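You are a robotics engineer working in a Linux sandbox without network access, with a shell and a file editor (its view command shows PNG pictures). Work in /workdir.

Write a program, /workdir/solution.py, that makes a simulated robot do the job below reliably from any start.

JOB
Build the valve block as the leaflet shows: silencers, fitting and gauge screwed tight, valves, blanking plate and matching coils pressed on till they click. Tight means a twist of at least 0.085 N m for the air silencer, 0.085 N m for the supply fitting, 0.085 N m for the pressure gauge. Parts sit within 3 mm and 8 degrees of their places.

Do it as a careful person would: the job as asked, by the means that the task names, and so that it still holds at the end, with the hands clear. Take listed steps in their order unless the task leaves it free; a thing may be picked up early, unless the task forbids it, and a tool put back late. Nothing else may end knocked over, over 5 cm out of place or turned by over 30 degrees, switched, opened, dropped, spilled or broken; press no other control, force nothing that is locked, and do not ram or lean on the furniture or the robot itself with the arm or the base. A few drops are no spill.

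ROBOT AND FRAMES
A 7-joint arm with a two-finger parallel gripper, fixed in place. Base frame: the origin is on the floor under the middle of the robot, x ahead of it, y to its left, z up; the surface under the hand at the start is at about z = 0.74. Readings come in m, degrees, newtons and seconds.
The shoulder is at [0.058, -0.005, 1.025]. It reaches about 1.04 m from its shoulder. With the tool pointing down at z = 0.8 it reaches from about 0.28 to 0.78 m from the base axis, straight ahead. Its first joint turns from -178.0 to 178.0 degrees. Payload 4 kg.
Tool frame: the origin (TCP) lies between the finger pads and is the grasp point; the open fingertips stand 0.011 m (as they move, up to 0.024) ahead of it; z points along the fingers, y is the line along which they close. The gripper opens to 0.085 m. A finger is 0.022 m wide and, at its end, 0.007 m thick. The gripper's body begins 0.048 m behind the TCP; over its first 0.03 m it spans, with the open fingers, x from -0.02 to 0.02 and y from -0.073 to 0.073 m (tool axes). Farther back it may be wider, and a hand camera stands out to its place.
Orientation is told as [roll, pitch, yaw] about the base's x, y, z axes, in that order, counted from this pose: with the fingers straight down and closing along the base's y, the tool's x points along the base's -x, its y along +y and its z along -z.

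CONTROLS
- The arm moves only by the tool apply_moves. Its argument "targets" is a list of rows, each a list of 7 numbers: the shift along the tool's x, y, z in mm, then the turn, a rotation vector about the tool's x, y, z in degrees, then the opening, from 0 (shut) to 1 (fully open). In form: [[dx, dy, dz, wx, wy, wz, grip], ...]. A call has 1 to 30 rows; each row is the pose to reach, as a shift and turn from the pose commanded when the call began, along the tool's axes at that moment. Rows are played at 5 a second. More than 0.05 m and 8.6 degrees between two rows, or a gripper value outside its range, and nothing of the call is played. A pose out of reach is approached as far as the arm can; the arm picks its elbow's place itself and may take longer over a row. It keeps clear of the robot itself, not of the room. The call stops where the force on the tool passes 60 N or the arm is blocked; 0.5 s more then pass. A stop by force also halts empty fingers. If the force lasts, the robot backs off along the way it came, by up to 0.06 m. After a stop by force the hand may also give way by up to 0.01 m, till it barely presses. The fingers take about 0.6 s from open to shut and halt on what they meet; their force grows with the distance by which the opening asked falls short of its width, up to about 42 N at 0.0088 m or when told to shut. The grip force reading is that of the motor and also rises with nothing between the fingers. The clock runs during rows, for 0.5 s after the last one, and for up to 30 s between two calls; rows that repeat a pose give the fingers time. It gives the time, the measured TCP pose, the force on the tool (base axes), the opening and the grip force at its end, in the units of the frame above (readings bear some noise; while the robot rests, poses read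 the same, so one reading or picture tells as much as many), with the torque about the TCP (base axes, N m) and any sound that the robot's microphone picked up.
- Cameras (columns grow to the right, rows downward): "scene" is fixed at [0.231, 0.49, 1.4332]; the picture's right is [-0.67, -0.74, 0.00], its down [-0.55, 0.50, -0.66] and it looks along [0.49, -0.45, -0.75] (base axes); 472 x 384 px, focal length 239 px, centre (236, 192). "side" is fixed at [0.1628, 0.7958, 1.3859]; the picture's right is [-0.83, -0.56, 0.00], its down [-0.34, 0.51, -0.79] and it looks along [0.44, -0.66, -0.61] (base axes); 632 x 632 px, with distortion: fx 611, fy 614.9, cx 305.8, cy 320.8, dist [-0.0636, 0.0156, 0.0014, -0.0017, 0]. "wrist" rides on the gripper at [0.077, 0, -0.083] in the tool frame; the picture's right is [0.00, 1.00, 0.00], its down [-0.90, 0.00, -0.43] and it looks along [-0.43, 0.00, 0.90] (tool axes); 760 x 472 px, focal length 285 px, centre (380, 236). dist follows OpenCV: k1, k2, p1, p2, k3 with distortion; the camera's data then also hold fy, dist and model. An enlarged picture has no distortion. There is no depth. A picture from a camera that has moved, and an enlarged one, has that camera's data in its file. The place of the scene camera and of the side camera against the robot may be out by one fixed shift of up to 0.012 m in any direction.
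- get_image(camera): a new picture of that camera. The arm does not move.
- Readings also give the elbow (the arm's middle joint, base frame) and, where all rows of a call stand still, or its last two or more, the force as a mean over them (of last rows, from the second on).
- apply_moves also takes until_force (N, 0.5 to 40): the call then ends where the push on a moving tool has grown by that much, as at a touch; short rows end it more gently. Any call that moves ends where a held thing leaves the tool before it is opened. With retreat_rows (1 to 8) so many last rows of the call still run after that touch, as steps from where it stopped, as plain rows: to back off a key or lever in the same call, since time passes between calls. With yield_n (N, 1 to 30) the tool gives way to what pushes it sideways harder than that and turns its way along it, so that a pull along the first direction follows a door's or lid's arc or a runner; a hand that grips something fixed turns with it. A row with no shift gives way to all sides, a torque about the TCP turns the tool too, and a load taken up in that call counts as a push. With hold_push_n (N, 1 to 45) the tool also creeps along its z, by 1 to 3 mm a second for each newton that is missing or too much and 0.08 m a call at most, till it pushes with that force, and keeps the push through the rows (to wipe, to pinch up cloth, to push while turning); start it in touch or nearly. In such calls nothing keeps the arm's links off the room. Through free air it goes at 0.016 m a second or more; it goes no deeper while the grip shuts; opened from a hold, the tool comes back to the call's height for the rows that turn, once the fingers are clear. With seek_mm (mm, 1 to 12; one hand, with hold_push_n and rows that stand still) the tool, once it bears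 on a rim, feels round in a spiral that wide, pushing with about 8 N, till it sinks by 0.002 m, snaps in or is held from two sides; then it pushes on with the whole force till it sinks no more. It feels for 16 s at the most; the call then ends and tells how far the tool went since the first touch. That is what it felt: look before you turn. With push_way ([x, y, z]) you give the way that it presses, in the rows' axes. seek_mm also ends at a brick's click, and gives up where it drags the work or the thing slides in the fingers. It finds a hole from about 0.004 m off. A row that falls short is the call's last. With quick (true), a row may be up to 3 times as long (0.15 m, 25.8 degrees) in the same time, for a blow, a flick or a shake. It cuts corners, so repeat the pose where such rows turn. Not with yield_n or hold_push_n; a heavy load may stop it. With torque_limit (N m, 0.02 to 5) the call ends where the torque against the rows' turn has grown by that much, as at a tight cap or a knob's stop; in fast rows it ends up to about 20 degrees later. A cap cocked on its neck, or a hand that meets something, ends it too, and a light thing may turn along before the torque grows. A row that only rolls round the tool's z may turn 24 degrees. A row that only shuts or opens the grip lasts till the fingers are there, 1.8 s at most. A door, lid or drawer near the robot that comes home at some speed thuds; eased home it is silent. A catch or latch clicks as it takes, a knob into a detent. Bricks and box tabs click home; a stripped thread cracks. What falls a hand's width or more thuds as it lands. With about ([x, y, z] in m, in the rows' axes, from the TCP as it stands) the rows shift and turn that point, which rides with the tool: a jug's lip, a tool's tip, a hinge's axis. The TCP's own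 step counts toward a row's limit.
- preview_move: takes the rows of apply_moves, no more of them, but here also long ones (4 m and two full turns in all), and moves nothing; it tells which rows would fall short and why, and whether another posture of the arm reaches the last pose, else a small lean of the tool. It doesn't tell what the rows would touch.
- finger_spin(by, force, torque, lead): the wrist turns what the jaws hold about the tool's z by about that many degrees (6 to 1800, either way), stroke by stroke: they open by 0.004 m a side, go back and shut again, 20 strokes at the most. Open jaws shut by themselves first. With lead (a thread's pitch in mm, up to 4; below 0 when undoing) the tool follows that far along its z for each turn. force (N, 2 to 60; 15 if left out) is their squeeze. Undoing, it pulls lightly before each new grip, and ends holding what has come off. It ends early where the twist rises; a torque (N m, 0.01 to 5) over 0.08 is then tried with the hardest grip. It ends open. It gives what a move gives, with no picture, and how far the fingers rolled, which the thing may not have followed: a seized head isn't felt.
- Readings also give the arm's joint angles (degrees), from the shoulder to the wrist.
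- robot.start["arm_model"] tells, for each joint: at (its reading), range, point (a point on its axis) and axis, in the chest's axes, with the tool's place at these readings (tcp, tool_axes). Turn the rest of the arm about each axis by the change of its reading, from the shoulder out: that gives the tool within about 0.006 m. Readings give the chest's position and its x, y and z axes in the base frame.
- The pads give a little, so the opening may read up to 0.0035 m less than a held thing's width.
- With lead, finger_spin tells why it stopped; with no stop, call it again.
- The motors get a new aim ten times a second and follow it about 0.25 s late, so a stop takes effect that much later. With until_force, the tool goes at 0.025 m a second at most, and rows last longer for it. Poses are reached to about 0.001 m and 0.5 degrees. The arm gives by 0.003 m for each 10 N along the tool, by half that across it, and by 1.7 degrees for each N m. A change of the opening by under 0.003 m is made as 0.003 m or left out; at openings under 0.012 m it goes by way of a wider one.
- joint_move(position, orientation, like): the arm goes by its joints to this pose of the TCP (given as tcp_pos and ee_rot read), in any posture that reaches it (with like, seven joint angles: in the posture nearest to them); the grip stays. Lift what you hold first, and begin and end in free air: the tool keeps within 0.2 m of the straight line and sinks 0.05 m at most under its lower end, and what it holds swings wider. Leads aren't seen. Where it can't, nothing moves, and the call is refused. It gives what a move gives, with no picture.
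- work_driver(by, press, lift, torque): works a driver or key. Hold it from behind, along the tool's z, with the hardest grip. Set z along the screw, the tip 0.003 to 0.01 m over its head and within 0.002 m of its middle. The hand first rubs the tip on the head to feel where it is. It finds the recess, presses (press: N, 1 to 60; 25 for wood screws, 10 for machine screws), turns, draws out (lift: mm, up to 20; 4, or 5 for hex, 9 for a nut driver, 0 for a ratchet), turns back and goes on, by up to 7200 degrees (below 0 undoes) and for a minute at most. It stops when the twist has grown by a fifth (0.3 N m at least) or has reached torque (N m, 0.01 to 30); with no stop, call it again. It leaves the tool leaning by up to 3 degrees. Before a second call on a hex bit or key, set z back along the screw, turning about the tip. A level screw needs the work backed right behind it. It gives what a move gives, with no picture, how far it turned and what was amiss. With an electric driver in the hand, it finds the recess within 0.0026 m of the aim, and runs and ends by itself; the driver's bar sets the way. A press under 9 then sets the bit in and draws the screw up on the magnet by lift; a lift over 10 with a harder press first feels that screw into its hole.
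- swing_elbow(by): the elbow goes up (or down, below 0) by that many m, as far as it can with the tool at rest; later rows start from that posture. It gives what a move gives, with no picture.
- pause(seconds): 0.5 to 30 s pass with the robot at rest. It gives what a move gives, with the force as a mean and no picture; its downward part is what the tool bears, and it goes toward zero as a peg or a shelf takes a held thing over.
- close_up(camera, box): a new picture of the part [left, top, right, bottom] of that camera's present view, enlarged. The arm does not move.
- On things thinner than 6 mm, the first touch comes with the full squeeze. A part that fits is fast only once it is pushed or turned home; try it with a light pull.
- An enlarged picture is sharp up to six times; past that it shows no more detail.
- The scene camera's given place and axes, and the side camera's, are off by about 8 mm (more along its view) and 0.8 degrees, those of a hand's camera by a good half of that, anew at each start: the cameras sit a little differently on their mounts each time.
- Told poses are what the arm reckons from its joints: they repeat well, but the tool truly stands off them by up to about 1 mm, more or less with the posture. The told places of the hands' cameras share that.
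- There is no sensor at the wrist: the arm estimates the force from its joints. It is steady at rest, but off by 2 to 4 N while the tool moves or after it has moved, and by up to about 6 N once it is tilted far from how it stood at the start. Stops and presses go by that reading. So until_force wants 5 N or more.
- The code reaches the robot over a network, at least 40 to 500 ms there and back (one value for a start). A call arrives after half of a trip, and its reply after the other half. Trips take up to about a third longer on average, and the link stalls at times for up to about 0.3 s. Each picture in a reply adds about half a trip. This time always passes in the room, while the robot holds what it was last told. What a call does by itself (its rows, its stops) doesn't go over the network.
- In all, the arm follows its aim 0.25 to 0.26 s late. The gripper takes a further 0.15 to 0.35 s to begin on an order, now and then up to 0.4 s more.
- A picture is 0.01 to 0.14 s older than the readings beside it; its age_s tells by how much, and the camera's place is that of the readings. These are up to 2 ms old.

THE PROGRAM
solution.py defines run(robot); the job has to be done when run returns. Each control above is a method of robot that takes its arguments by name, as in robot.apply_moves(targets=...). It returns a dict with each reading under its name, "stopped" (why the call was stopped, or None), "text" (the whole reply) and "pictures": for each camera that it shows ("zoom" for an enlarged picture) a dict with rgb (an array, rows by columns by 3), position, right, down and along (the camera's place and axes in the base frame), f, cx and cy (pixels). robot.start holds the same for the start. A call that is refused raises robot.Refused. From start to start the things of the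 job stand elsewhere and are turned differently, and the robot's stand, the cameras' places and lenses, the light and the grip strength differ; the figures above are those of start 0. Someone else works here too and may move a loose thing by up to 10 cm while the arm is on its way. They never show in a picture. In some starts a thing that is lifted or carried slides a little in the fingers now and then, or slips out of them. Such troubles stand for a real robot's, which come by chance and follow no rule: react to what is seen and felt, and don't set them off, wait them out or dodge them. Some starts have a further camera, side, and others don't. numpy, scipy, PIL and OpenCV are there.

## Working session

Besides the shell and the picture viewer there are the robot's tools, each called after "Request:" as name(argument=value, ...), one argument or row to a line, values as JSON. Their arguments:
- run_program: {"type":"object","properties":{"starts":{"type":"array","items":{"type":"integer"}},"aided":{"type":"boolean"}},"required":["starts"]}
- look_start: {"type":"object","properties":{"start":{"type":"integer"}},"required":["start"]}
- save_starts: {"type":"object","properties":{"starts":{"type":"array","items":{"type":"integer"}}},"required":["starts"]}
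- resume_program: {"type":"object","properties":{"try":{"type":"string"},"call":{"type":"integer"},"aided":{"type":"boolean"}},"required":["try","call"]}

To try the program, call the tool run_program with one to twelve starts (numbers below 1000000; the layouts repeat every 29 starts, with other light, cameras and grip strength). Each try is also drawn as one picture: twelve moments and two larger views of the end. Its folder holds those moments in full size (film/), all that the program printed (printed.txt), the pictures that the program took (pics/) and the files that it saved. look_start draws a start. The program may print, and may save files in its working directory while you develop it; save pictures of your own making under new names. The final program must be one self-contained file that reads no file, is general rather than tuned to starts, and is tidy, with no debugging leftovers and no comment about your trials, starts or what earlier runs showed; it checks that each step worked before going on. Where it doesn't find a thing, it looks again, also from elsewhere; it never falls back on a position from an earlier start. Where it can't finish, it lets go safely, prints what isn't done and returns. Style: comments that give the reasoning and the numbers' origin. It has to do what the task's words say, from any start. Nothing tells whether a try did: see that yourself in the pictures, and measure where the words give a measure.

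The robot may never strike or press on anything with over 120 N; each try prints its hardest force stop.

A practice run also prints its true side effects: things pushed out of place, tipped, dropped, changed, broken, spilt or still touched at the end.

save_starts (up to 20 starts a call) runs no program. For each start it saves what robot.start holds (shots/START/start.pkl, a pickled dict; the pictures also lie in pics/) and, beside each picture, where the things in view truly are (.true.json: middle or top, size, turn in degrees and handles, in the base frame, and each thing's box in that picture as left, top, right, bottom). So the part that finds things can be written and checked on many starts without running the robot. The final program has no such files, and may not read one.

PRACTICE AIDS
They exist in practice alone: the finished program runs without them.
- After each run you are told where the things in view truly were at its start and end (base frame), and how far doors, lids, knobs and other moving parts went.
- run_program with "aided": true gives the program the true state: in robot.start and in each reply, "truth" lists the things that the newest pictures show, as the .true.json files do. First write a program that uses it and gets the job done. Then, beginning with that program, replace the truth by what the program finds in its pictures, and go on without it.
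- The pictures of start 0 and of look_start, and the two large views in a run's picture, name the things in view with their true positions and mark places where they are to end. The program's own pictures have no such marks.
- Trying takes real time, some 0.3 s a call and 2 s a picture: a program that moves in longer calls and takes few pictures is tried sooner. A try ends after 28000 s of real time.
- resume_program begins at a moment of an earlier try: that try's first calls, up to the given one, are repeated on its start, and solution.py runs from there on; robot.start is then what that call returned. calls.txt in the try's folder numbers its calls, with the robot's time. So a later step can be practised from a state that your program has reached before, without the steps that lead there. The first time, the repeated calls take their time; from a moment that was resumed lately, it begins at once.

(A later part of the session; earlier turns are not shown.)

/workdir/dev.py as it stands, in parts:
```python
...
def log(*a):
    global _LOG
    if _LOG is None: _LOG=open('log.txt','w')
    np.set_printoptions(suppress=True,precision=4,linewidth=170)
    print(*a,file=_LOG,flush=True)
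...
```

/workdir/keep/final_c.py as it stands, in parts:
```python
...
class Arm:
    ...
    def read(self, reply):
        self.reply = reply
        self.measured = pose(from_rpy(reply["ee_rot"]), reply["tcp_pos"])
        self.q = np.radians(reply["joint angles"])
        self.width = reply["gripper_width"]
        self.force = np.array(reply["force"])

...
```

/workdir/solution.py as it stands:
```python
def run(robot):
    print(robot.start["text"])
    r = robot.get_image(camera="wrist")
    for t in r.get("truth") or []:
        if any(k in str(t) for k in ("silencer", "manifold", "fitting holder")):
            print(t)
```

Request:
resume_program(
  try="035_start5015",
  call=107,
  aided=true,
)

```text
start 5015: the program ran to its end; ended at 209 s after 1 calls; force stops 0; side effects: vb silencer0 is still touched; picture: runs/037_start5015/film.png
truly, at the start (base frame, m): valve manifold middle [0.701, 0.012, 0.756], turned -89.0 degrees; air silencer middle [0.704, 0.36, 0.748], turned -52.0 degrees; air silencer middle [0.602, 0.046, 0.748], turned -149.0 degrees; supply fitting middle [0.726, 0.234, 0.749], turned 164.0 degrees; pressure gauge middle [0.543, 0.115, 0.76], turned 148.0 degrees; blue valve middle [0.579, -0.054, 0.75], turned 31.0 degrees; red valve middle [0.535, -0.418, 0.75], turned 142.0 degrees; yellow valve middle [0.493, -0.023, 0.75], turned -122.0 degrees; blanking plate middle [0.681, -0.254, 0.759], turned -86.0 degrees; blue solenoid coil middle [0.774, -0.287, 0.753], turned 133.0 degrees; red solenoid coil middle [0.517, -0.141, 0.753], turned 134.0 degrees; yellow solenoid coil middle [0.577, -0.18, 0.753], turned -53.0 degrees; valve holder middle [0.683, -0.277, 0.747], turned -86.0 degrees
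truly, at the end (base frame, m): valve manifold middle [0.7, 0.009, 0.756], turned -89.0 degrees; air silencer middle [0.726, 0.119, 0.789], turned 95.0 degrees; air silencer middle [0.602, 0.046, 0.748], turned -149.0 degrees; supply fitting middle [0.726, 0.234, 0.749], turned 164.0 degrees; pressure gauge middle [0.543, 0.115, 0.76], turned 148.0 degrees; blue valve middle [0.579, -0.054, 0.75], turned 31.0 degrees; red valve middle [0.535, -0.418, 0.75], turned 142.0 degrees; yellow valve middle [0.493, -0.023, 0.75], turned -122.0 degrees; blanking plate middle [0.681, -0.254, 0.759], turned -86.0 degrees; blue solenoid coil middle [0.774, -0.287, 0.753], turned 133.0 degrees; red solenoid coil middle [0.517, -0.141, 0.753], turned 134.0 degrees; yellow solenoid coil middle [0.577, -0.18, 0.753], turned -53.0 degrees; valve block leaflet middle [0.864, 0.013, 0.873], turned -90.0 degrees; fitting holder middle [0.643, 0.26, 0.747], turned -90.0 degrees; valve holder middle [0.683, -0.277, 0.747], turned -86.0 degrees
t: 208.5
tcp_pos: [0.726, 0.1188, 0.8166]
ee_rot: [-0.1, 1.8, -118.8]
force: [2.4, 10.4, 7.4]
mean force: [0.19, -0.22, 7.64]
moment: [0.1, -0.06, 0.04]
gripper_width: 0.0152
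grip_force: 44.0
joint angles: [8.6, 62.2, -2.1, 45.6, 0.3, 71.2, 51.5]
elbow: [0.4289, 0.0497, 1.2219]
joints allow a turn about the tool's z of: [250.0, -140.0]
the tool went since the first touch: [0.0, -0.0011, -0.0041]
chest position: [-0.0003, 0.0003, 1.0249]
chest axes: [[1.0, 0.0, 0.0001], [0.0, 1.0, -0.0002], [-0.0001, 0.0002, 1.0]]
{'name': 'valve manifold', 'centre': [0.7, 0.009, 0.756], 'size': [0.26, 0.093, 0.032], 'yaw': -89.0, 'tilt': 0, 'foot_top_z': [0.74, 0.772]}
{'name': 'air silencer', 'centre': [0.726, 0.119, 0.789], 'size': [0.02, 0.017, 0.042], 'yaw': 95.0, 'tilt': 0, 'foot_top_z': [0.768, 0.81]}
{'name': 'air silencer', 'centre': [0.602, 0.046, 0.748], 'size': [0.02, 0.017, 0.042], 'yaw': -149.0, 'tilt': 94, 'foot_top_z': [0.739, 0.758]}
{'name': 'fitting holder', 'centre': [0.643, 0.26, 0.747], 'size': [0.104, 0.104, 0.015], 'yaw': -90.0, 'tilt': 0, 'foot_top_z': [0.74, 0.755]}
```

Request:
resume_program(
  try="035_start5015",
  call=127,
  aided=true,
)

```text
start 5015: the program ran to its end; ended at 258 s after 1 calls; force stops 0; side effects: vb silencer0 is still touched; picture: runs/038_start5015/film.png
truly, at the start (base frame, m): valve manifold middle [0.701, 0.012, 0.756], turned -89.0 degrees; air silencer middle [0.704, 0.36, 0.748], turned -52.0 degrees; air silencer middle [0.602, 0.046, 0.748], turned -149.0 degrees; supply fitting middle [0.726, 0.234, 0.749], turned 164.0 degrees; pressure gauge middle [0.543, 0.115, 0.76], turned 148.0 degrees; blue valve middle [0.579, -0.054, 0.75], turned 31.0 degrees; red valve middle [0.535, -0.418, 0.75], turned 142.0 degrees; yellow valve middle [0.493, -0.023, 0.75], turned -122.0 degrees; blanking plate middle [0.681, -0.254, 0.759], turned -86.0 degrees; blue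 solenoid coil middle [0.774, -0.287, 0.753], turned 133.0 degrees; red solenoid coil middle [0.517, -0.141, 0.753], turned 134.0 degrees; yellow solenoid coil middle [0.577, -0.18, 0.753], turned -53.0 degrees; valve holder middle [0.683, -0.277, 0.747], turned -86.0 degrees
truly, at the end (base frame, m): valve manifold middle [0.691, 0.002, 0.756], turned -87.0 degrees; air silencer middle [0.713, 0.113, 0.789], turned 95.0 degrees; air silencer middle [0.602, 0.046, 0.748], turned -149.0 degrees; supply fitting middle [0.726, 0.234, 0.749], turned 164.0 degrees; pressure gauge middle [0.543, 0.115, 0.76], turned 148.0 degrees; blue valve middle [0.579, -0.054, 0.75], turned 31.0 degrees; red valve middle [0.535, -0.418, 0.75], turned 142.0 degrees; yellow valve middle [0.493, -0.023, 0.75], turned -122.0 degrees; blanking plate middle [0.681, -0.254, 0.759], turned -86.0 degrees; blue solenoid coil middle [0.774, -0.287, 0.753], turned 133.0 degrees; red solenoid coil middle [0.517, -0.141, 0.753], turned 134.0 degrees; yellow solenoid coil middle [0.577, -0.18, 0.753], turned -53.0 degrees; valve block leaflet middle [0.864, 0.013, 0.873], turned -90.0 degrees; fitting holder middle [0.643, 0.26, 0.747], turned -90.0 degrees; valve holder middle [0.683, -0.277, 0.747], turned -86.0 degrees
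t: 257.8
tcp_pos: [0.7129, 0.1131, 0.8162]
ee_rot: [0.6, 0.9, -118.0]
force: [8.0, 1.3, 8.0]
mean force: [0.09, 0.02, 7.63]
moment: [0.28, 0.09, 0.06]
gripper_width: 0.0152
grip_force: 44.0
joint angles: [9.5, 59.7, -0.1, 51.0, -0.3, 68.3, 52.5]
elbow: [0.4189, 0.0547, 1.2369]
joints allow a turn about the tool's z of: [250.0, -140.0]
the tool went since the first touch: [-0.004, -0.009, -0.0003]
chest position: [-0.0002, 0.0001, 1.0249]
chest axes: [[1.0, 0.0, 0.0], [0.0, 1.0, 0.0], [0.0, 0.0, 1.0]]
{'name': 'valve manifold', 'centre': [0.691, 0.002, 0.756], 'size': [0.26, 0.093, 0.032], 'yaw': -87.0, 'tilt': 0, 'foot_top_z': [0.74, 0.772]}
{'name': 'air silencer', 'centre': [0.713, 0.113, 0.789], 'size': [0.02, 0.017, 0.042], 'yaw': 95.0, 'tilt': 0, 'foot_top_z': [0.768, 0.81]}
{'name': 'air silencer', 'centre': [0.602, 0.046, 0.748], 'size': [0.02, 0.017, 0.042], 'yaw': -149.0, 'tilt': 94, 'foot_top_z': [0.739, 0.758]}
{'name': 'fitting holder', 'centre': [0.643, 0.26, 0.747], 'size': [0.104, 0.104, 0.015], 'yaw': -90.0, 'tilt': 0, 'foot_top_z': [0.74, 0.755]}
```

Request:
resume_program(
  try="035_start5015",
  call=130,
  aided=true,
)

```text
start 5015: the program ran to its end; ended at 261 s after 1 calls; force stops 0; side effects: vb silencer0 is still touched; picture: runs/039_start5015/film.png
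truly, at the start (base frame, m): valve manifold middle [0.701, 0.012, 0.756], turned -89.0 degrees; air silencer middle [0.704, 0.36, 0.748], turned -52.0 degrees; air silencer middle [0.602, 0.046, 0.748], turned -149.0 degrees; supply fitting middle [0.726, 0.234, 0.749], turned 164.0 degrees; pressure gauge middle [0.543, 0.115, 0.76], turned 148.0 degrees; blue valve middle [0.579, -0.054, 0.75], turned 31.0 degrees; red valve middle [0.535, -0.418, 0.75], turned 142.0 degrees; yellow valve middle [0.493, -0.023, 0.75], turned -122.0 degrees; blanking plate middle [0.681, -0.254, 0.759], turned -86.0 degrees; blue solenoid coil middle [0.774, -0.287, 0.753], turned 133.0 degrees; red solenoid coil middle [0.517, -0.141, 0.753], turned 134.0 degrees; yellow solenoid coil middle [0.577, -0.18, 0.753], turned -53.0 degrees; valve holder middle [0.683, -0.277, 0.747], turned -86.0 degrees
truly, at the end (base frame, m): valve manifold middle [0.693, 0.009, 0.779], turned -87.0 degrees; air silencer middle [0.714, 0.113, 0.831], turned 96.0 degrees; air silencer middle [0.602, 0.046, 0.748], turned -149.0 degrees; supply fitting middle [0.726, 0.234, 0.749], turned 164.0 degrees; pressure gauge middle [0.543, 0.115, 0.76], turned 148.0 degrees; blue valve middle [0.579, -0.054, 0.75], turned 31.0 degrees; red valve middle [0.535, -0.418, 0.75], turned 142.0 degrees; yellow valve middle [0.493, -0.023, 0.75], turned -122.0 degrees; blanking plate middle [0.681, -0.254, 0.759], turned -86.0 degrees; blue solenoid coil middle [0.774, -0.287, 0.753], turned 133.0 degrees; red solenoid coil middle [0.517, -0.141, 0.753], turned 134.0 degrees; yellow solenoid coil middle [0.577, -0.18, 0.753], turned -53.0 degrees; valve block leaflet middle [0.864, 0.013, 0.873], turned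 -90.0 degrees; fitting holder middle [0.643, 0.26, 0.747], turned -90.0 degrees; valve holder middle [0.683, -0.277, 0.747], turned -86.0 degrees
t: 260.9
tcp_pos: [0.7132, 0.1124, 0.8585]
ee_rot: [0.0, 0.0, -117.5]
force: [0.6, -2.7, -9.9]
moment: [0.0, 0.27, -0.07]
gripper_width: 0.0152
grip_force: 43.9
joint angles: [9.6, 58.3, -0.2, 45.9, 0.1, 75.7, 52.7]
elbow: [0.4141, 0.0538, 1.2461]
joints allow a turn about the tool's z of: [250.0, -140.0]
chest position: [0.0, 0.0001, 1.0249]
chest axes: [[1.0, 0.0, -0.0003], [0.0, 1.0, 0.0], [0.0003, 0.0, 1.0]]
{'name': 'valve manifold', 'centre': [0.693, 0.009, 0.779], 'size': [0.26, 0.093, 0.032], 'yaw': -87.0, 'tilt': 10, 'foot_top_z': [0.74, 0.819]}
{'name': 'air silencer', 'centre': [0.714, 0.113, 0.831], 'size': [0.02, 0.017, 0.042], 'yaw': 96.0, 'tilt': 10, 'foot_top_z': [0.808, 0.854]}
{'name': 'air silencer', 'centre': [0.602, 0.046, 0.748], 'size': [0.02, 0.017, 0.042], 'yaw': -149.0, 'tilt': 94, 'foot_top_z': [0.739, 0.758]}
{'name': 'fitting holder', 'centre': [0.643, 0.26, 0.747], 'size': [0.104, 0.104, 0.015], 'yaw': -90.0, 'tilt': 0, 'foot_top_z': [0.74, 0.755]}
```

```bash
cd /workdir && cp keep/final_c.py solution.py; python3 - <<'EOF'
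import glob,re,numpy as np,collections
L=collections.defaultdict(list)
for f in sorted(glob.glob('runs/01[5-9]_start*/log.txt')+glob.glob('runs/02[0-5]_start*/log.txt')):
    ls=open(f).read().split('\n'); last=None
    for i,l in enumerate(ls):
        if l.startswith('lowered'):
            m=re.match(r'lowered (.*) (manifold|None|\w+ holder|\w+ valve) (\S+)',l); last=(m[1],m[2],float(m[3]))
            fam=re.sub(r'blue |red |yellow | \d','',m[1]); L[fam,re.sub(r'blue |red |yellow ','',m[2])].append(float(m[3]))
        if l.startswith('felt'): print(f.split('/')[1],last,l)
for k,v in sorted(L.items()): print(k,len(v),np.percentile(v,[0,5,25,50,75,95,100]).round(1))
EOF
grep -n "def log_call" -A 14 dev.py; grep -m12 -B3 -A6 "^felt" runs/02[25]_start*/log.txt | cut -c1-220 | head -60
```

```text
015_start1 ('fitting', 'fitting holder', 5.2) felt 0.6 [3.2 3.4]
015_start1 ('blue valve', 'valve holder', 7.7) felt -0.3 [-1.4 -5. ]
015_start1 ('red valve', 'valve holder', 7.8) felt -0.1 [0.1 4.9]
015_start11 ('silencer 2', 'fitting holder', 4.1) felt -3.6 [-0.1  1.6]
015_start11 ('gauge', 'fitting holder', 7.7) felt 0.9 [-0.7 -1. ]
015_start12 ('gauge', 'fitting holder', 5.5) felt -2.9 [1.1 1. ]
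015_start12 ('blue valve', 'valve holder', 7.9) felt 0.1 [2.3 0.9]
015_start2 ('fitting', 'fitting holder', 3.3) felt -4.5 [0.1 0. ]
015_start3 ('gauge', 'fitting holder', 8.0) felt 0.3 [-1.3 -4.3]
015_start6 ('fitting', 'fitting holder', 3.6) felt -3.6 [1.2 3.6]
015_start7 ('silencer 1', 'manifold', 7.9) felt 3.6 [ 1.  -6.6]
015_start8 ('silencer 1', 'fitting holder', 6.6) felt -0.7 [ 4.5 -1.4]
015_start8 ('gauge', 'fitting holder', 7.0) felt -0.9 [-0.1  2.5]
015_start9 ('yellow coil', 'yellow valve', 26.5) felt 1.1 [-3.1 -3.3]
016_start13 ('silencer 1', 'fitting holder', 10.2) felt 2.3 [-0.4 -1.2]
016_start15 ('yellow valve', 'manifold', 7.2) felt 7.1 [-3.  -0.5]
016_start16 ('red valve', 'manifold', 9.3) felt 7.6 [-4.5 -3.4]
016_start17 ('blue valve', 'valve holder', 6.4) felt -1.2 [ 1.7 -4.4]
016_start18 ('silencer 1', 'fitting holder', 9.2) felt 1.9 [-0.4 -5.6]
016_start18 ('silencer 1', 'manifold', 8.7) felt 4.2 [-3.8  2.8]
016_start18 ('red valve', 'valve holder', 8.6) felt 0.6 [-1.3  3.2]
016_start18 ('yellow valve', 'valve holder', 8.2) felt 0.2 [-4.2 -0.5]
016_start19 ('gauge', 'fitting holder', 6.5) felt -1.3 [ 1.2 -0.1]
016_start19 ('red valve', 'valve holder', 5.5) felt -0.5 [4.3 8. ]
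016_start21 ('blue valve', 'valve holder', 9.5) felt 4.2 [-0.  -0.9]
016_start21 ('yellow valve', 'valve holder', 5.4) felt -1.7 [-2.4  6.2]
016_start22 ('blue valve', 'valve holder', 5.9) felt -1.0 [-1.1  5.7]
016_start23 ('silencer 2', 'manifold', 6.8) felt 4.1 [ 0.  -3.3]
017_start25 ('red coil', 'red valve', 27.5) felt 2.0 [0.3 1.8]
017_start27 ('blue valve', 'valve holder', 11.8) felt 4.0 [ 1.8 -0.8]
017_start27 ('red valve', 'manifold', 8.3) felt 6.3 [-4.5 -1.4]
017_start28 ('blue valve', 'valve holder', 8.3) felt 0.1 [-1.5  5.3]
017_start31 ('blue valve', 'manifold', 12.8) felt 10.0 [-3.3 -0.8]
017_start36 ('red valve', 'valve holder', 5.3) felt 5.2 [0.3 0.1]
017_start36 ('red coil', 'red valve', 28.9) felt 2.8 [-7.7 -3.9]
017_start42 ('silencer 1', 'fitting holder', 11.8) felt 4.0 [ 2.5 -1.5]
017_start49 ('fitting', 'fitting holder', 6.5) felt -0.6 [ 1.9 -3.7]
017_start49 ('blue coil', 'blue valve', 24.0) felt -1.6 [-1.1 -2.5]
017_start49 ('red coil', 'red valve', 24.1) felt -1.5 [-0.8 -3.3]
017_start50 ('gauge', 'fitting holder', 5.8) felt -0.7 [ 1.2 -0.5]
018_start59 ('silencer 1', 'fitting holder', 8.4) felt 1.0 [ 0.2 -4.4]
018_start59 ('red valve', 'manifold', 12.2) felt 11.4 [1.  3.4]
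018_start59 ('red valve', 'manifold', 7.3) felt 4.9 [-1.9 -0.9]
018_start59 ('yellow valve', 'manifold', 7.3) felt 7.6 [-2.2 -0.9]
018_start59 ('plate', 'manifold', 6.6) felt 2.4 [-0.2 -1.8]
018_start63 ('red coil', 'red valve', 23.3) felt -1.0 [ 0.1 -1.3]
018_start64 ('silencer 2', 'fitting holder', 8.0) felt 0.7 [ 0.4 -3.4]
018_start64 ('blue valve', 'valve holder', 5.7) felt -1.4 [-2.2  5.5]
018_start66 ('gauge', 'manifold', 8.4) felt 4.5 [-0.   0.2]
018_start66 ('yellow valve', 'valve holder', 8.3) felt 0.4 [-0.3  6. ]
019_start65 ('yellow valve', 'manifold', 8.2) felt 6.3 [-1.7 -1.5]
019_start67 ('gauge', 'fitting holder', 5.4) felt -0.8 [0.7 0.6]
019_start69 ('gauge', 'manifold', 8.8) felt 4.9 [2.1 0.5]
019_start72 ('blue valve', 'manifold', 7.2) felt 5.9 [-1.8 -0.5]
019_start73 ('silencer 1', 'fitting holder', 8.6) felt 1.3 [ 4.5 -3.2]
019_start73 ('fitting', 'manifold', 9.1) felt 4.6 [ 1.4 -0.6]
019_start82 ('silencer 1', 'fitting holder', 6.0) felt 4.5 [ 1.2 -2.8]
019_start82 ('fitting', 'fitting holder', 3.9) felt -2.9 [0.6 0.7]
019_start82 ('yellow valve', 'valve holder', 8.2) felt 0.0 [-3.  -3.5]
019_start85 ('silencer 1', 'manifold', 7.2) felt 6.0 [-2.3 -8.3]
019_start85 ('red valve', 'valve holder', 8.6) felt 0.8 [ 1.4 -0.8]
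021_start71 ('yellow valve', 'valve holder', 6.9) felt -1.0 [1.5 3.8]
021_start71 ('yellow valve', 'manifold', 7.3) felt 6.8 [-1.2  1.2]
021_start75 ('blue valve', 'valve holder', 5.9) felt -1.7 [ 2.5 -0.2]
021_start76 ('blue valve', 'valve holder', 7.2) felt -0.5 [2.1 2.9]
021_start76 ('red valve', 'valve holder', 8.1) felt 0.2 [1.2 1.7]
021_start76 ('yellow valve', 'valve holder', 8.5) felt 0.3 [-0.2  4.7]
021_start77 ('fitting', 'fitting holder', 8.5) felt 1.6 [0.4 0.7]
021_start78 ('silencer 2', 'fitting holder', 9.1) felt 0.4 [-1.3  2.4]
021_start78 ('red valve', 'valve holder', 7.1) felt -0.4 [1.3 3.1]
021_start80 ('silencer 1', 'fitting holder', 10.8) felt 2.3 [3.2 2. ]
021_start80 ('yellow valve', 'manifold', 7.8) felt 8.3 [-2.4 -0.7]
021_start80 ('yellow coil', 'yellow valve', 27.8) felt 1.8 [1.6 0.5]
021_start83 ('gauge', 'manifold', 9.1) felt 5.2 [ 2.9 -1.6]
021_start83 ('blue valve', 'valve holder', 6.7) felt -1.1 [-2.6 -5.5]
021_start83 ('yellow valve', 'valve holder', 6.7) felt -0.7 [-1.  -4.5]
021_start84 ('gauge', 'fitting holder', 7.8) felt -0.0 [3.1 1.5]
021_start84 ('gauge', 'manifold', 7.7) felt 3.3 [-0.7  2.1]
022_start1014 ('yellow coil', 'yellow valve', 26.9) felt 1.0 [0.2 1. ]
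022_start1015 ('silencer 1', 'fitting holder', 8.6) felt -1.8 [1.5 1.8]
022_start1015 ('silencer 2', 'fitting holder', 10.2) felt 2.0 [ 3.1 -2.7]
022_start1015 ('red valve', 'valve holder', 5.6) felt -1.9 [-0.2 -4.4]
022_start1016 ('silencer 1', 'fitting holder', 9.9) felt 1.9 [-6.2 -0.4]
022_start1016 ('yellow valve', 'manifold', 8.0) felt 7.6 [-1.3 -0.2]
022_start1018 ('silencer 1', 'manifold', 8.4) felt 4.4 [0.6 2.7]
022_start1018 ('red valve', 'manifold', 7.9) felt 6.0 [-3.5 -1.9]
022_start1020 ('silencer 2', 'fitting holder', 4.0) felt 2.4 [-2.3  1. ]
022_start1021 ('gauge', 'manifold', 8.4) felt 4.6 [ 1.2 -1.7]
022_start1022 ('yellow valve', 'valve holder', 7.9) felt 0.4 [1.7 1.6]
022_start1022 ('yellow valve', 'manifold', 7.3) felt 7.8 [-1.9 -0.8]
022_start1023 ('red valve', 'manifold', 7.7) felt 7.6 [-2.8 -1.1]
022_start1023 ('yellow valve', 'manifold', 8.0) felt 7.6 [-2.3  0.8]
025_start2011 ('blue valve', 'manifold', 7.7) felt 6.1 [-2.3 -1. ]
025_start2012 ('gauge', 'fitting holder', 9.3) felt 1.6 [-0.6 -1.4]
025_start2013 ('silencer 1', 'fitting holder', 8.8) felt 1.0 [ 1.6 -4.5]
025_start2013 ('yellow valve', 'valve holder', 8.2) felt 0.1 [1.6 1.1]
025_start2014 ('blue valve', 'manifold', 7.0) felt 7.3 [-0.7 -0.6]
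025_start2014 ('yellow valve', 'valve holder', 7.1) felt -0.5 [1.7 3.1]
025_start2015 ('silencer 2', 'fitting holder', 4.6) felt 1.8 [0.7 3.1]
025_start2016 ('yellow valve', 'manifold', 8.1) felt 7.3 [ 2.9 -0.4]
025_start2018 ('silencer 2', 'fitting holder', 10.4) felt 2.4 [ 3.6 -2.1]
025_start2019 ('blue valve', 'valve holder', 6.8) felt -0.9 [-1.9  5.6]
('coil', 'None') 18 [-0.7 -0.5 -0.1  0.   0.4  1.4  3.4]
('coil', 'valve') 225 [-0.2  0.6  1.   1.3  1.6  2.1 28.9]
('fitting', 'None') 28 [-0.9 -0.7 -0.4 -0.2  0.1  0.4  2.3]
('fitting', 'fitting holder') 81 [-1.3 -1.1 -0.8 -0.5 -0.3  3.6  8.5]
('fitting', 'manifold') 81 [3.6 3.7 4.  4.4 4.7 5.5 9.1]
('gauge', 'None') 17 [-0.8 -0.6 -0.4 -0.4  0.1  1.   3.2]
('gauge', 'fitting holder') 82 [-1.  -0.8 -0.3  0.2  0.8  7.   9.3]
('gauge', 'manifold') 79 [2.1 3.2 4.  4.2 4.6 7.8 9.1]
('plate', 'None') 1 [-1. -1. -1. -1. -1. -1. -1.]
('plate', 'manifold') 76 [-1.5 -0.2  0.9  1.3  1.6  5.4  6.9]
('plate', 'valve holder') 18 [-1.1 -1.  -0.6 -0.2  0.5  1.3  3.3]
('silencer', 'None') 82 [-1.1 -0.7 -0.4 -0.2  0.1  1.4  2.9]
('silencer', 'fitting holder') 161 [-1.   0.3  1.   2.2  2.9  9.  11.8]
('silencer', 'manifold') 160 [3.5 4.  4.4 4.6 4.9 5.6 8.7]
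('valve', 'None') 51 [-1.  -0.8 -0.3 -0.1  0.1  0.8  1. ]
('valve', 'manifold') 230 [ 4.7  6.1  6.9  7.2  7.7  8.5 12.8]
('valve', 'valve holder') 219 [-1.1 -0.7 -0.2  0.3  0.8  7.9 11.8]
8:def log_call(control,arguments,reply,goal):
9-    _N[0]+=1
10-    extra=[l for l in reply['text'].split('\n') if not l.startswith(('t:','tcp_pos','ee_rot','force:','moment:','gripper_width','grip_force','joint angles','elbow','chest','joints allow','mean force','truth'))]
11-    a={k:v for k,v in arguments.items() if k not in('targets','position','orientation','like')}
12-    e='' if goal is None else 'err%s'%((np.array(reply['tcp_pos'])-goal[:3,3])*1000).round(1)
13-    log(f"  #{_N[0]} t={reply['t']} {control} {len(arguments.get('targets',[])) or ''} {a or ''} p={reply['tcp_pos']} r={reply['ee_rot']} F={reply['force']} w={reply['gripper_width']*1000:.1f} gf={reply['grip_force']} {e} q={np.round(reply['joint angles']).astype(int).tolist()}",' | '.join(extra))
14-PICS=[]; TRUTH=[None]
15-def log_picture(camera,picture):
16-    _N[0]+=1
17-    ok,b=cv2.imencode('.png',picture['rgb'])
18-    rec=dict(truth=TRUTH[0],n=_N[0],pic={k:v for k,v in picture.items() if k!='rgb'},png=b,width=camera.arm.width,fix=camera.fix.copy(),poses={k:v.copy() for k,v in camera.world.poses.items()},held=camera.arm.held,hold=camera.arm.hold,bench=camera.world.bench,colour=camera.bench_colour)
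19-    with open('views.pkl','ab') as f: _pickle.dump(rec,f)
20-    PICS.append(_N[0]); log(f'  #{_N[0]} picture {len(PICS)-1} f={picture["f"]} real={_time.time()-_T0:.0f}')
21-VERBOSE=3
22-RESUME=None
runs/022_start1014/log.txt-lowered yellow coil yellow valve 26.9
runs/022_start1014/log.txt-  #597 t=1386.4 apply_moves 3 {'hold_push_n': 10, 'push_way': [0.0017453283658983088, -0.001745325707611866, 0.9999969538288952], 'seek_mm': 4} p=[0.7099, 0.1045, 0.834] r=[-0.1, -0.1, 120.3] F
runs/022_start1014/log.txt-  #598 t=1387.3 joint_move   p=[0.71, 0.1046, 0.834] r=[-0.1, -0.1, 120.3] F=[-2.4, -1.1, 2.0] w=24.8 gf=29.3 err[0.1 0.1 0. ] q=[9, 59, 1, 50, -1, 71, -68] 
runs/022_start1014/log.txt:felt 1.0 [0.2 1. ]
runs/022_start1014/log.txt-  #599 t=1390.2 apply_moves 11 {'hold_push_n': 22, 'push_way': [0.0017453283658983088, 0.001745325707611866, 0.9999969538288952]} p=[0.7097, 0.1048, 0.8327] r=[-0.3, 0.0, 120.3] F=[-10.0, -1.7,
runs/022_start1014/log.txt-pressed yellow coil 22 -0.3 [-10.   -1.7  21.2] True
runs/022_start1014/log.txt-  #600 t=1391.1 joint_move   p=[0.7096, 0.1048, 0.8327] r=[-0.3, 0.0, 120.3] F=[-2.0, -1.1, 2.5] w=24.8 gf=28.9 err[-0.1  0.   0. ] q=[10, 59, 2, 50, -1, 71, -68] 
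runs/022_start1014/log.txt-  #601 t=1392.9 apply_moves 4  p=[0.7096, 0.1048, 0.8327] r=[-0.3, 0.0, 120.3] F=[-1.2, -1.0, 2.1] w=36.7 gf=0.0 err[-0.1  0.   0. ] q=[10, 59, 2, 50, -1, 71, -68] 
runs/022_start1014/log.txt-  #602 t=1394.0 apply_moves 2  p=[0.7091, 0.104, 0.8776] r=[-0.3, 0.0, 120.3] F=[-0.2, 0.0, -1.5] w=36.7 gf=0.0 err[-0.4 -0.7 -0.1] q=[10, 56, 2, 47, -2, 76, -68] 
runs/022_start1014/log.txt-  #603 picture 150 f=747.3 real=1259
--
runs/022_start1015/log.txt-lowered silencer 1 fitting holder 8.6
runs/022_start1015/log.txt-  #85 t=177.8 apply_moves 3 {'hold_push_n': 10, 'push_way': [0.8607420270039435, 0.002665322441563562, 0.5090344379365948], 'seek_mm': 4} p=[0.5954, 0.4452, 0.7852] r=[0.9, -59.8, -34.9] F=[0.4
runs/022_start1015/log.txt-  #86 t=178.6 joint_move   p=[0.5953, 0.4452, 0.7852] r=[0.9, -59.9, -34.9] F=[-0.1, -3.3, 2.3] w=14.8 gf=38.1 err[-0.1  0.   0. ] q=[67, 78, 14, 47, 48, 73, 61] 
runs/022_start1015/log.txt:felt -1.8 [1.5 1.8]
runs/022_start1015/log.txt-  #87 t=180.6 apply_moves 4  p=[0.5953, 0.4452, 0.7853] r=[0.9, -59.9, -34.9] F=[0.2, -2.4, 1.8] w=26.3 gf=0.1 err[-0.1  0.   0.1] q=[67, 78, 14, 47, 48, 73, 61] 
runs/022_start1015/log.txt-  #88 t=181.6 apply_moves 2  p=[0.5628, 0.4675, 0.8086] r=[1.0, -59.8, -34.9] F=[-1.1, -1.3, -1.2] w=26.3 gf=0.1 err[-0.3  0.6  0.8] q=[70, 76, 13, 46, 48, 77, 61] 
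runs/022_start1015/log.txt-  #89 t=183.9 joint_move   p=[0.5865, 0.4361, 0.9072] r=[16.3, -23.4, -87.1] F=[-1.4, -4.2, -1.2] w=26.3 gf=0.1 err[-0.   0.4 -0.3] q=[52, 66, 4, 26, 24, 94, 46] 
runs/022_start1015/log.txt-  #90 t=185.9 joint_move   p=[0.6102, 0.4038, 1.0067] r=[0.0, 8.0, -119.9] F=[0.8, -1.3, -0.3] w=26.3 gf=0.1 err[0.4 0.3 0.7] q=[34, 52, -2, 33, -2, 88, 25] 
runs/022_start1015/log.txt-  #91 picture 33 f=830.3 real=427
runs/022_start1015/log.txt-block found fitting holder [0.97, 0.98, 0.98, 0.98] 0.89 0.2 0.5
--
runs/022_start1015/log.txt-lowered silencer 2 fitting holder 10.2
runs/022_start1015/log.txt-  #164 t=399.0 apply_moves 3 {'hold_push_n': 10, 'push_way': [-0.6691306063588582, 0.0012970317438762444, 0.7431436936033853], 'seek_mm': 4} p=[0.5984, 0.4382, 0.7914] r=[0.4, 43.9, 149.1] F=[1
runs/022_start1015/log.txt-  #165 t=399.9 joint_move   p=[0.5985, 0.4382, 0.7915] r=[0.3, 43.8, 149.1] F=[0.4, -2.4, 0.3] w=14.8 gf=37.6 err[0.1 0.  0.1] q=[58, 68, 2, 55, 47, 66, -112] 
runs/022_start1015/log.txt:felt 2.0 [ 3.1 -2.7]
runs/022_start1015/log.txt-  #166 t=401.6 apply_moves 4  p=[0.5985, 0.4382, 0.7915] r=[0.3, 43.8, 149.1] F=[0.8, -2.3, -0.4] w=26.3 gf=0.1 err[0.1 0.  0.1] q=[58, 68, 2, 55, 47, 66, -112] 
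runs/022_start1015/log.txt-  #167 t=402.8 apply_moves 2  p=[0.5725, 0.4551, 0.8242] r=[0.3, 43.8, 149.1] F=[0.1, -2.5, -1.1] w=26.3 gf=0.1 err[0.7 0.6 0.4] q=[60, 65, 2, 54, 46, 69, -111] 
runs/022_start1015/log.txt-  #168 t=405.6 joint_move   p=[0.5773, 0.4466, 0.8848] r=[13.2, 27.9, 168.2] F=[-1.0, -1.7, -0.6] w=26.3 gf=0.1 err[0.  1.  0.1] q=[54, 61, 1, 43, 31, 79, -76] 
runs/022_start1015/log.txt-  #169 t=408.0 joint_move   p=[0.582, 0.437, 0.9453] r=[11.0, 12.9, -173.7] F=[0.0, 0.3, 0.0] w=26.3 gf=0.0 err[ 0.2  0.6 -0.1] q=[48, 56, 1, 37, 16, 84, -43] 
runs/022_start1015/log.txt-  #170 t=410.5 joint_move   p=[0.5871, 0.4279, 1.0065] r=[0.2, 7.8, -150.0] F=[-0.4, -0.4, -0.7] w=26.3 gf=0.0 err[0.8 0.7 0.4] q=[39, 50, -1, 36, 2, 86, -10] 
runs/022_start1015/log.txt-  #171 picture 49 f=830.3 real=551
--
runs/022_start1015/log.txt-lowered red valve valve holder 5.6
runs/022_start1015/log.txt-  #514 t=1246.0 apply_moves 3 {'hold_push_n': 10, 'push_way': [-0.6781596698680706, 0.003847986239387553, 0.734904521122527], 'seek_mm': 4} p=[0.6774, 0.0321, 0.7777] r=[-0.1, 43.9, 89.5] F=[-0
runs/022_start1015/log.txt-  #515 t=1246.8 joint_move   p=[0.6772, 0.032, 0.7779] r=[0.1, 43.9, 89.6] F=[-0.8, -4.4, -1.2] w=75.9 gf=37.8 err[-0.2 -0.1  0.2] q=[22, 71, 2, 50, 39, 81, -126] 
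runs/022_start1015/log.txt:felt -1.9 [-0.2 -4.4]
runs/022_start1015/log.txt-  #516 t=1248.6 apply_moves 4  p=[0.6773, 0.032, 0.778] r=[0.0, 43.8, 89.6] F=[-0.9, -4.3, -0.1] w=85.1 gf=0.1 err[-0.1 -0.1  0.3] q=[22, 71, 2, 50, 39, 81, -126] 
runs/022_start1015/log.txt-  #517 t=1249.7 apply_moves 2  p=[0.6773, 0.0635, 0.8104] r=[0.0, 43.8, 89.6] F=[0.5, -3.4, -2.6] w=85.1 gf=0.0 err[-0.3  0.2  0.3] q=[25, 70, 2, 46, 38, 87, -124] 
runs/022_start1015/log.txt-  #518 t=1251.4 joint_move   p=[0.6782, 0.041, 0.9087] r=[3.7, 25.5, 88.4] F=[-0.9, -4.1, -1.4] w=85.1 gf=0.1 err[ 0.6 -0.3  0.1] q=[16, 58, 2, 43, 22, 90, -109] 
runs/022_start1015/log.txt-  #519 t=1253.0 joint_move   p=[0.6776, 0.0193, 1.0065] r=[0.0, 8.0, 89.7] F=[0.4, -2.0, -1.0] w=85.1 gf=0.1 err[-0.1  0.1  0.3] q=[5, 47, -1, 43, 8, 91, -96] 
runs/022_start1015/log.txt-  #520 picture 127 f=572.7 real=1090
runs/022_start1015/log.txt-block found valve holder [0.77, 0.81, 0.09, 0.07] 0.64 1.6 0.1
--
runs/022_start1016/log.txt-lowered silencer 1 fitting holder 9.9
runs/022_start1016/log.txt-  #102 t=210.6 apply_moves 3 {'hold_push_n': 10, 'push_way': [-0.6743023875837234, -0.0025776901798352644, 0.7384508417032422], 'seek_mm': 4} p=[0.5966, 0.3474, 0.7903] r=[-0.2, 43.6, 118.7] F=
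runs/022_start1016/log.txt-  #103 t=211.7 joint_move   p=[0.5967, 0.3476, 0.7903] r=[-0.3, 43.6, 118.6] F=[-1.3, 1.5, 0.9] w=15.2 gf=41.7 err[0.1 0.2 0. ] q=[51, 73, 1, 42, 39, 86, -122] 
runs/022_start1016/log.txt:felt 1.9 [-6.2 -0.4]
runs/022_start1016/log.txt-  #104 t=213.7 apply_moves 4  p=[0.5967, 0.3475, 0.7904] r=[-0.3, 43.6, 118.6] F=[-1.2, 1.5, 0.3] w=27.6 gf=0.0 err[0.1 0.1 0.1] q=[51, 73, 1, 42, 39, 86, -122] 
runs/022_start1016/log.txt-  #105 t=214.8 apply_moves 2  p=[0.5816, 0.3747, 0.8233] r=[-0.3, 43.5, 118.6] F=[0.1, -0.3, 0.4] w=27.6 gf=0.1 err[0.  0.2 0.4] q=[54, 73, 1, 36, 38, 92, -120] 
runs/022_start1016/log.txt-  #106 t=217.1 joint_move   p=[0.5838, 0.3838, 0.9149] r=[7.5, 23.9, 134.3] F=[-0.9, 1.0, 0.8] w=27.6 gf=0.1 err[0.2 0.2 0.1] q=[47, 62, 0, 33, 24, 94, -95] 
runs/022_start1016/log.txt-  #107 t=219.4 joint_move   p=[0.586, 0.392, 1.0061] r=[0.2, 8.1, 150.2] F=[-1.0, 1.4, 1.6] w=27.6 gf=0.1 err[-0.3 -0.2  0.2] q=[40, 51, 0, 34, 8, 92, -70] 
runs/022_start1016/log.txt-  #108 picture 38 f=868.3 real=452
runs/022_start1016/log.txt-block found fitting holder [1.0, 1.0, 1.0, 1.0] 0.89 4.5 2.2
--
runs/022_start1016/log.txt-  #519 t=1343.3 joint_move   p=[0.7019, 0.1918, 0.8023] r=[-0.3, -0.1, 85.4] F=[-1.3, -0.1, 1.4] w=76.0 gf=41.2 err[0.  0.  0.1] q=[17, 62, 2, 48, -2, 70, -110] 
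runs/022_start1016/log.txt-  #520 t=1349.8 apply_moves 3 {'hold_push_n': 10, 'push_way': [0.0017453283658983088, 0.005235955856592642, 0.9999847691815925], 'seek_mm': 4} p=[0.6995, 0.1915, 0.8025] r=[-1.4, -0.5, 85.5] F=
runs/022_start1016/log.txt-  #521 t=1350.8 joint_move   p=[0.6995, 0.1915, 0.8026] r=[-1.4, -0.5, 85.6] F=[-1.0, 1.3, 0.0] w=76.0 gf=41.6 err[0.  0.  0.1] q=[17, 61, 2, 51, -2, 67, -110] 
runs/022_start1016/log.txt:felt 7.6 [-1.3 -0.2]
runs/022_start1016/log.txt-  #522 t=1353.8 apply_moves 11 {'hold_push_n': 22, 'push_way': [0.008726535498373935, 0.02443124785017348, 0.9996634242117088]} p=[0.7005, 0.1915, 0.7961] r=[-1.2, -0.5, 85.6] F=[-4.9, -1.7, 20
```

```bash
cd /workdir && awk '{printf "%s:%s:%s  ", $1,$2,substr($4,1,1); if($4=="finger_spin") printf "SPIN "} END{print ""}' runs/035_start5019/calls.txt | fold -w 200 | head -50
```

```text
1:2.8:j  2:5.6:j  3:8.5:j  4:11.5:j  5:11.7:g  6:13.5:j  7:15.0:j  8:15.2:g  9:17.1:j  10:19.0:j  11:19.2:g  12:29.9:j  13:32.3:j  14:34.5:j  15:36.3:j  16:36.5:c  17:36.8:c  18:37.1:c  19:39.0:j  20:
39.2:c  21:39.5:c  22:39.8:c  23:40.1:c  24:41.9:j  25:43.5:j  26:43.7:c  27:44.0:c  28:44.3:c  29:44.5:c  30:44.8:c  31:45.1:c  32:47.4:j  33:49.2:j  34:49.4:c  35:49.7:c  36:50.0:c  37:50.2:c  38:52
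.9:j  39:53.0:c  40:53.3:c  41:53.6:c  42:57.4:j  43:60.0:j  44:60.2:c  45:63.4:j  46:66.3:j  47:66.5:c  48:69.8:j  49:72.9:j  50:73.1:c  51:105.5:j  52:105.8:c  53:108.2:j  54:108.4:c  55:111.6:j  56
:111.8:c  57:114.4:j  58:114.6:c  59:121.0:a  60:123.3:j  61:123.5:c  62:124.8:a  63:126.3:a  64:128.4:a  65:129.7:a  66:131.0:j  67:133.2:j  68:135.4:j  69:136.6:j  70:136.8:c  71:138.0:a  72:138.9:a
  73:141.2:a  74:142.3:a  75:144.3:j  76:144.5:c  77:147.1:j  78:147.3:c  79:151.3:a  80:153.8:j  81:154.0:c  82:155.1:a  83:156.7:a  84:158.8:a  85:160.2:a  86:161.6:j  87:164.1:j  88:168.1:j  89:169
.4:j  90:169.6:c  91:170.7:a  92:171.9:a  93:174.2:a  94:175.3:a  95:178.2:j  96:180.9:j  97:183.4:j  98:183.6:c  99:185.2:j  100:185.3:c  101:187.9:j  102:188.1:c  103:190.2:a  104:192.5:j  105:192.7
:c  106:193.9:a  107:195.5:a  108:197.4:a  109:198.8:a  110:199.0:c  111:201.0:j  112:203.2:j  113:204.2:j  114:204.4:c  115:205.5:a  116:207.0:a  117:269.2:f  SPIN 118:301.8:f  SPIN 119:313.6:f  SPIN
 120:314.8:a  121:315.0:c  122:317.2:j  123:317.4:c  124:321.4:j  125:321.6:c  126:324.6:j  127:327.1:j  128:327.3:c  129:331.0:a  130:333.3:j  131:335.5:j  132:335.7:c  133:337.6:a  134:339.2:a  135:
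341.1:a  136:342.4:a  137:344.4:j  138:347.5:j  139:351.0:j  140:354.2:j  141:355.2:j  142:355.4:c  143:356.7:a  144:357.9:a  145:360.2:a  146:361.3:a  147:363.4:j  148:365.5:j  149:365.7:c  150:367.0
:j  151:367.2:c  152:369.8:j  153:369.9:c  154:372.2:a  155:374.9:j  156:375.0:c  157:376.2:a  158:377.8:a  159:379.7:a  160:381.2:a  161:381.4:c  162:382.6:j  163:384.1:j  164:385.3:j  165:385.5:c  1
66:386.6:a  167:387.9:a  168:405.2:a  169:406.1:j  170:477.6:f  SPIN 171:502.0:f  SPIN 172:514.0:f  SPIN 173:515.3:a  174:515.5:c  175:518.1:j  176:518.2:c  177:521.7:j  178:524.2:j  179:524.4:c  180:
527.0:j  181:527.2:c  182:533.6:a  183:536.0:j  184:538.4:j  185:538.5:c  186:540.4:a  187:542.0:a  188:543.9:a  189:545.1:a  190:547.4:j  191:550.2:j  192:553.1:j  193:556.0:j  194:558.9:j  195:559.9
:j  196:560.1:c  197:561.3:a  198:562.3:a  199:564.2:a  200:565.3:a  201:568.4:j  202:571.1:j  203:571.3:c  204:572.7:j  205:572.9:c  206:575.3:j  207:575.5:c  208:578.3:a  209:580.6:j  210:580.8:c  2
11:581.9:a  212:583.5:a  213:585.4:a  214:586.9:a  215:587.0:c  216:588.5:j  217:590.1:j  218:592.1:j  219:592.3:c  220:593.4:a  221:594.8:a  222:612.0:a  223:613.0:j  224:614.1:a  225:615.0:j  226:61
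6.3:a  227:617.4:j  228:618.8:j  229:620.1:j  230:620.3:c  231:621.4:a  232:622.6:a  233:631.6:a  234:632.5:j  235:634.4:a  236:635.7:a  237:637.0:a  238:639.2:j  239:640.6:j  240:640.8:c  241:643.1:j
  242:643.3:c  243:644.8:j  244:645.0:c  245:648.3:j  246:648.5:c  247:651.1:a  248:653.6:j  249:653.7:c  250:654.8:a  251:656.4:a  252:658.3:a  253:659.8:a  254:660.0:c  255:661.4:j  256:663.0:j  257
:664.2:j  258:664.3:c  259:665.5:a  260:667.1:a  261:730.6:f  SPIN 262:753.5:f  SPIN 263:764.8:f  SPIN 264:765.9:a  265:766.1:c  266:767.9:j  267:768.1:c  268:770.5:j  269:772.0:j  270:772.2:c  271:77
4.6:j  272:774.8:c  273:780.1:a  274:782.9:j  275:785.3:j  276:788.1:j  277:788.2:c  278:789.3:a  279:790.9:a  280:792.8:a  281:794.1:a  282:795.7:j  283:798.8:j  284:802.4:j  285:803.6:j  286:803.8:c
  287:805.0:a  288:806.2:a  289:808.1:a  290:809.2:a  291:812.1:j  292:814.8:j  293:817.3:j  294:817.5:c  295:819.3:j  296:819.4:c  297:822.0:j  298:822.2:c  299:824.7:a  300:827.0:j  301:827.1:c  302
:828.4:a  303:830.0:a  304:831.9:a  305:833.4:a  306:833.5:c  307:835.1:j  308:837.5:j  309:838.7:j  310:838.9:c  311:840.1:a  312:841.5:a  313:907.2:f  SPIN 314:933.4:f  SPIN 315:934.4:a  316:934.6:c
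  317:936.8:j  318:937.0:c  319:939.5:j  320:941.1:j  321:943.0:j  322:943.1:c  323:946.6:j  324:946.8:c  325:955.9:a  326:958.8:j  327:959.0:c  328:960.2:a  329:961.9:a  330:964.0:a  331:965.3:a  332
:966.4:j  333:968.7:j  334:970.8:j  335:971.9:j  336:972.1:c  337:973.2:a  338:974.1:a  339:976.0:a  340:977.2:a  341:980.2:j  342:980.4:c  343:982.9:j  344:983.1:c  345:990.3:a  346:993.7:j  347:997.
0:j  348:997.2:c  349:998.4:a  350:1000.0:a  351:1001.9:a  352:1003.2:a  353:1004.5:j  354:1006.7:j  355:1009.1:j  356:1010.3:j  357:1010.5:c  358:1011.6:a  359:1012.8:a  360:1014.7:a  361:1016.0:a  3
62:1018.4:j  363:1018.6:c  364:1020.1:j  365:1020.3:c  366:1022.9:j  367:1023.0:c  368:1028.2:a  369:1031.4:j  370:1034.4:j  371:1037.4:j  372:1037.6:c  373:1038.9:a  374:1040.5:a  375:1042.5:a  376:1
044.0:a  377:1044.2:c  378:1045.5:j  379:1047.1:j  380:1048.8:j  381:1049.8:j  382:1050.0:c  383:1051.1:a  384:1052.6:a  385:1055.5:a  386:1056.4:j  387:1059.3:a  388:1060.3:j  389:1062.2:a  390:1063.
3:a  391:1063.5:c  392:1065.5:j  393:1065.7:c  394:1068.8:j  395:1069.0:c  396:1071.8:j  397:1072.0:c  398:1079.2:a  399:1081.5:j  400:1083.8:j  401:1084.0:c  402:1085.1:a  403:1086.7:a  404:1088.8:a 
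 405:1090.1:a  406:1091.5:j  407:1094.7:j  408:1097.9:j  409:1100.1:j  410:1100.2:c  411:1102.1:a  412:1103.3:a  413:1112.4:a  414:1113.9:a  415:1115.4:a  416:1116.3:a  417:1117.5:a  418:1119.4:a  419
:1120.5:a  420:1122.8:j  421:1124.9:j  422:1125.1:c  423:1127.5:j  424:1129.3:j  425:1129.5:c  426:1130.9:j  427:1131.1:c  428:1133.8:j  429:1133.9:c  430:1138.0:a  431:1140.0:j  432:1141.8:j  433:114
2.0:c  434:1143.2:a  435:1144.8:a  436:1146.7:a  437:1148.2:a  438:1148.4:c  439:1149.7:j  440:1153.1:j  441:1156.4:j  442:1159.8:j  443:1160.8:j  444:1160.9:c  445:1162.1:a  446:1163.5:a  447:1166.4:
a  448:1167.4:j  449:1169.3:a  450:1170.5:a  451:1170.7:c  452:1172.7:j  453:1172.9:c  454:1175.5:j  455:1177.0:j  456:1177.2:c  457:1179.8:j  458:1179.9:c  459:1185.1:a  460:1187.1:j  461:1187.3:c  4
62:1188.4:a  463:1190.0:a  464:1191.8:a  465:1193.2:a  466:1194.5:j  467:1197.7:j  468:1201.1:j  469:1204.5:j  470:1205.7:j  471:1205.8:c  472:1207.0:a  473:1208.1:a  474:1210.0:a  475:1211.2:a  476:1
214.4:j  477:1217.2:j  478:1217.4:c  479:1218.7:j  480:1218.9:c  481:1221.5:j  482:1221.7:c  483:1225.6:a  484:1227.5:j  485:1229.4:j  486:1229.5:c  487:1230.8:a  488:1232.4:a  489:1234.5:a  490:1236.
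0:a  491:1236.1:c  492:1237.4:j  493:1240.3:j  494:1243.1:j  495:1245.9:j  496:1248.7:j  497:1249.7:j  498:1249.9:c  499:1251.1:a  500:1252.5:a  501:1255.4:a  502:1256.3:j  503:1259.2:a  504:1260.2:j 
 505:1262.2:a  506:1263.2:a  507:1263.4:c  508:1265.3:j  509:1265.5:c  510:1268.2:j  511:1270.0:j  512:1270.2:c  513:1273.1:j  514:1273.2:c  515:1276.8:a  516:1279.6:j  517:1279.8:c  518:1280.8:a  519
:1282.4:a  520:1284.3:a  521:1285.6:a  522:1286.8:j  523:1289.2:j  524:1291.6:j  525:1292.6:j  526:1292.8:c  527:1293.9:a  528:1295.4:a  529:1298.3:a  530:1299.3:j  531:1301.2:a  532:1302.3:a  533:130
2.5:c  534:1304.0:j  535:1305.3:j  536:1305.5:c  537:1308.5:j  538:1308.7:c  539:1310.9:j  540:1311.1:c  541:1314.0:a  542:1317.1:j  543:1317.3:c  544:1318.3:a  545:1319.9:a  546:1321.8:a  547:1323.1:
a  548:1324.6:j  549:1327.2:j  550:1327.4:c  551:1328.5:a  552:1330.5:a  553:1333.4:a  554:1334.3:j  555:1336.2:a  556:1337.3:a  557:1337.5:c  558:1339.2:j  559:1339.4:c  560:1343.0:j  561:1343.1:c  5
62:1345.4:j  563:1345.6:c  564:1347.8:a  565:1350.5:j  566:1350.7:c  567:1351.8:a  568:1353.4:a  569:1355.3:a  570:1356.6:a  571:1358.3:j  572:1360.9:j  573:1362.0:j  574:1362.1:c  575:1363.3:a  576:1
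365.3:a  577:1368.2:a  578:1369.2:j  579:1370.9:a  580:1372.0:a  581:1372.2:c  582:1374.4:j  583:1374.6:c  584:1377.6:j  585:1379.3:j  586:1379.5:c  587:1381.7:j  588:1381.9:c  589:1384.1:a  590:1387.
2:j  591:1387.4:c  592:1388.5:a  593:1390.0:a  594:1391.9:a  595:1393.2:a  596:1395.1:j  597:1397.3:j  598:1399.4:j  599:1400.5:j  600:1400.7:c  601:1401.9:a  602:1404.1:a  603:1407.0:a  604:1408.0:j 
 605:1409.9:a  606:1411.7:a  607:1411.9:c  608:1413.6:j  609:1413.8:c  610:1416.3:j  611:1416.5:c  612:1419.3:j  613:1421.9:j  614:1422.1:c  615:1424.6:j  616:1426.8:j  617:1427.0:c  
```

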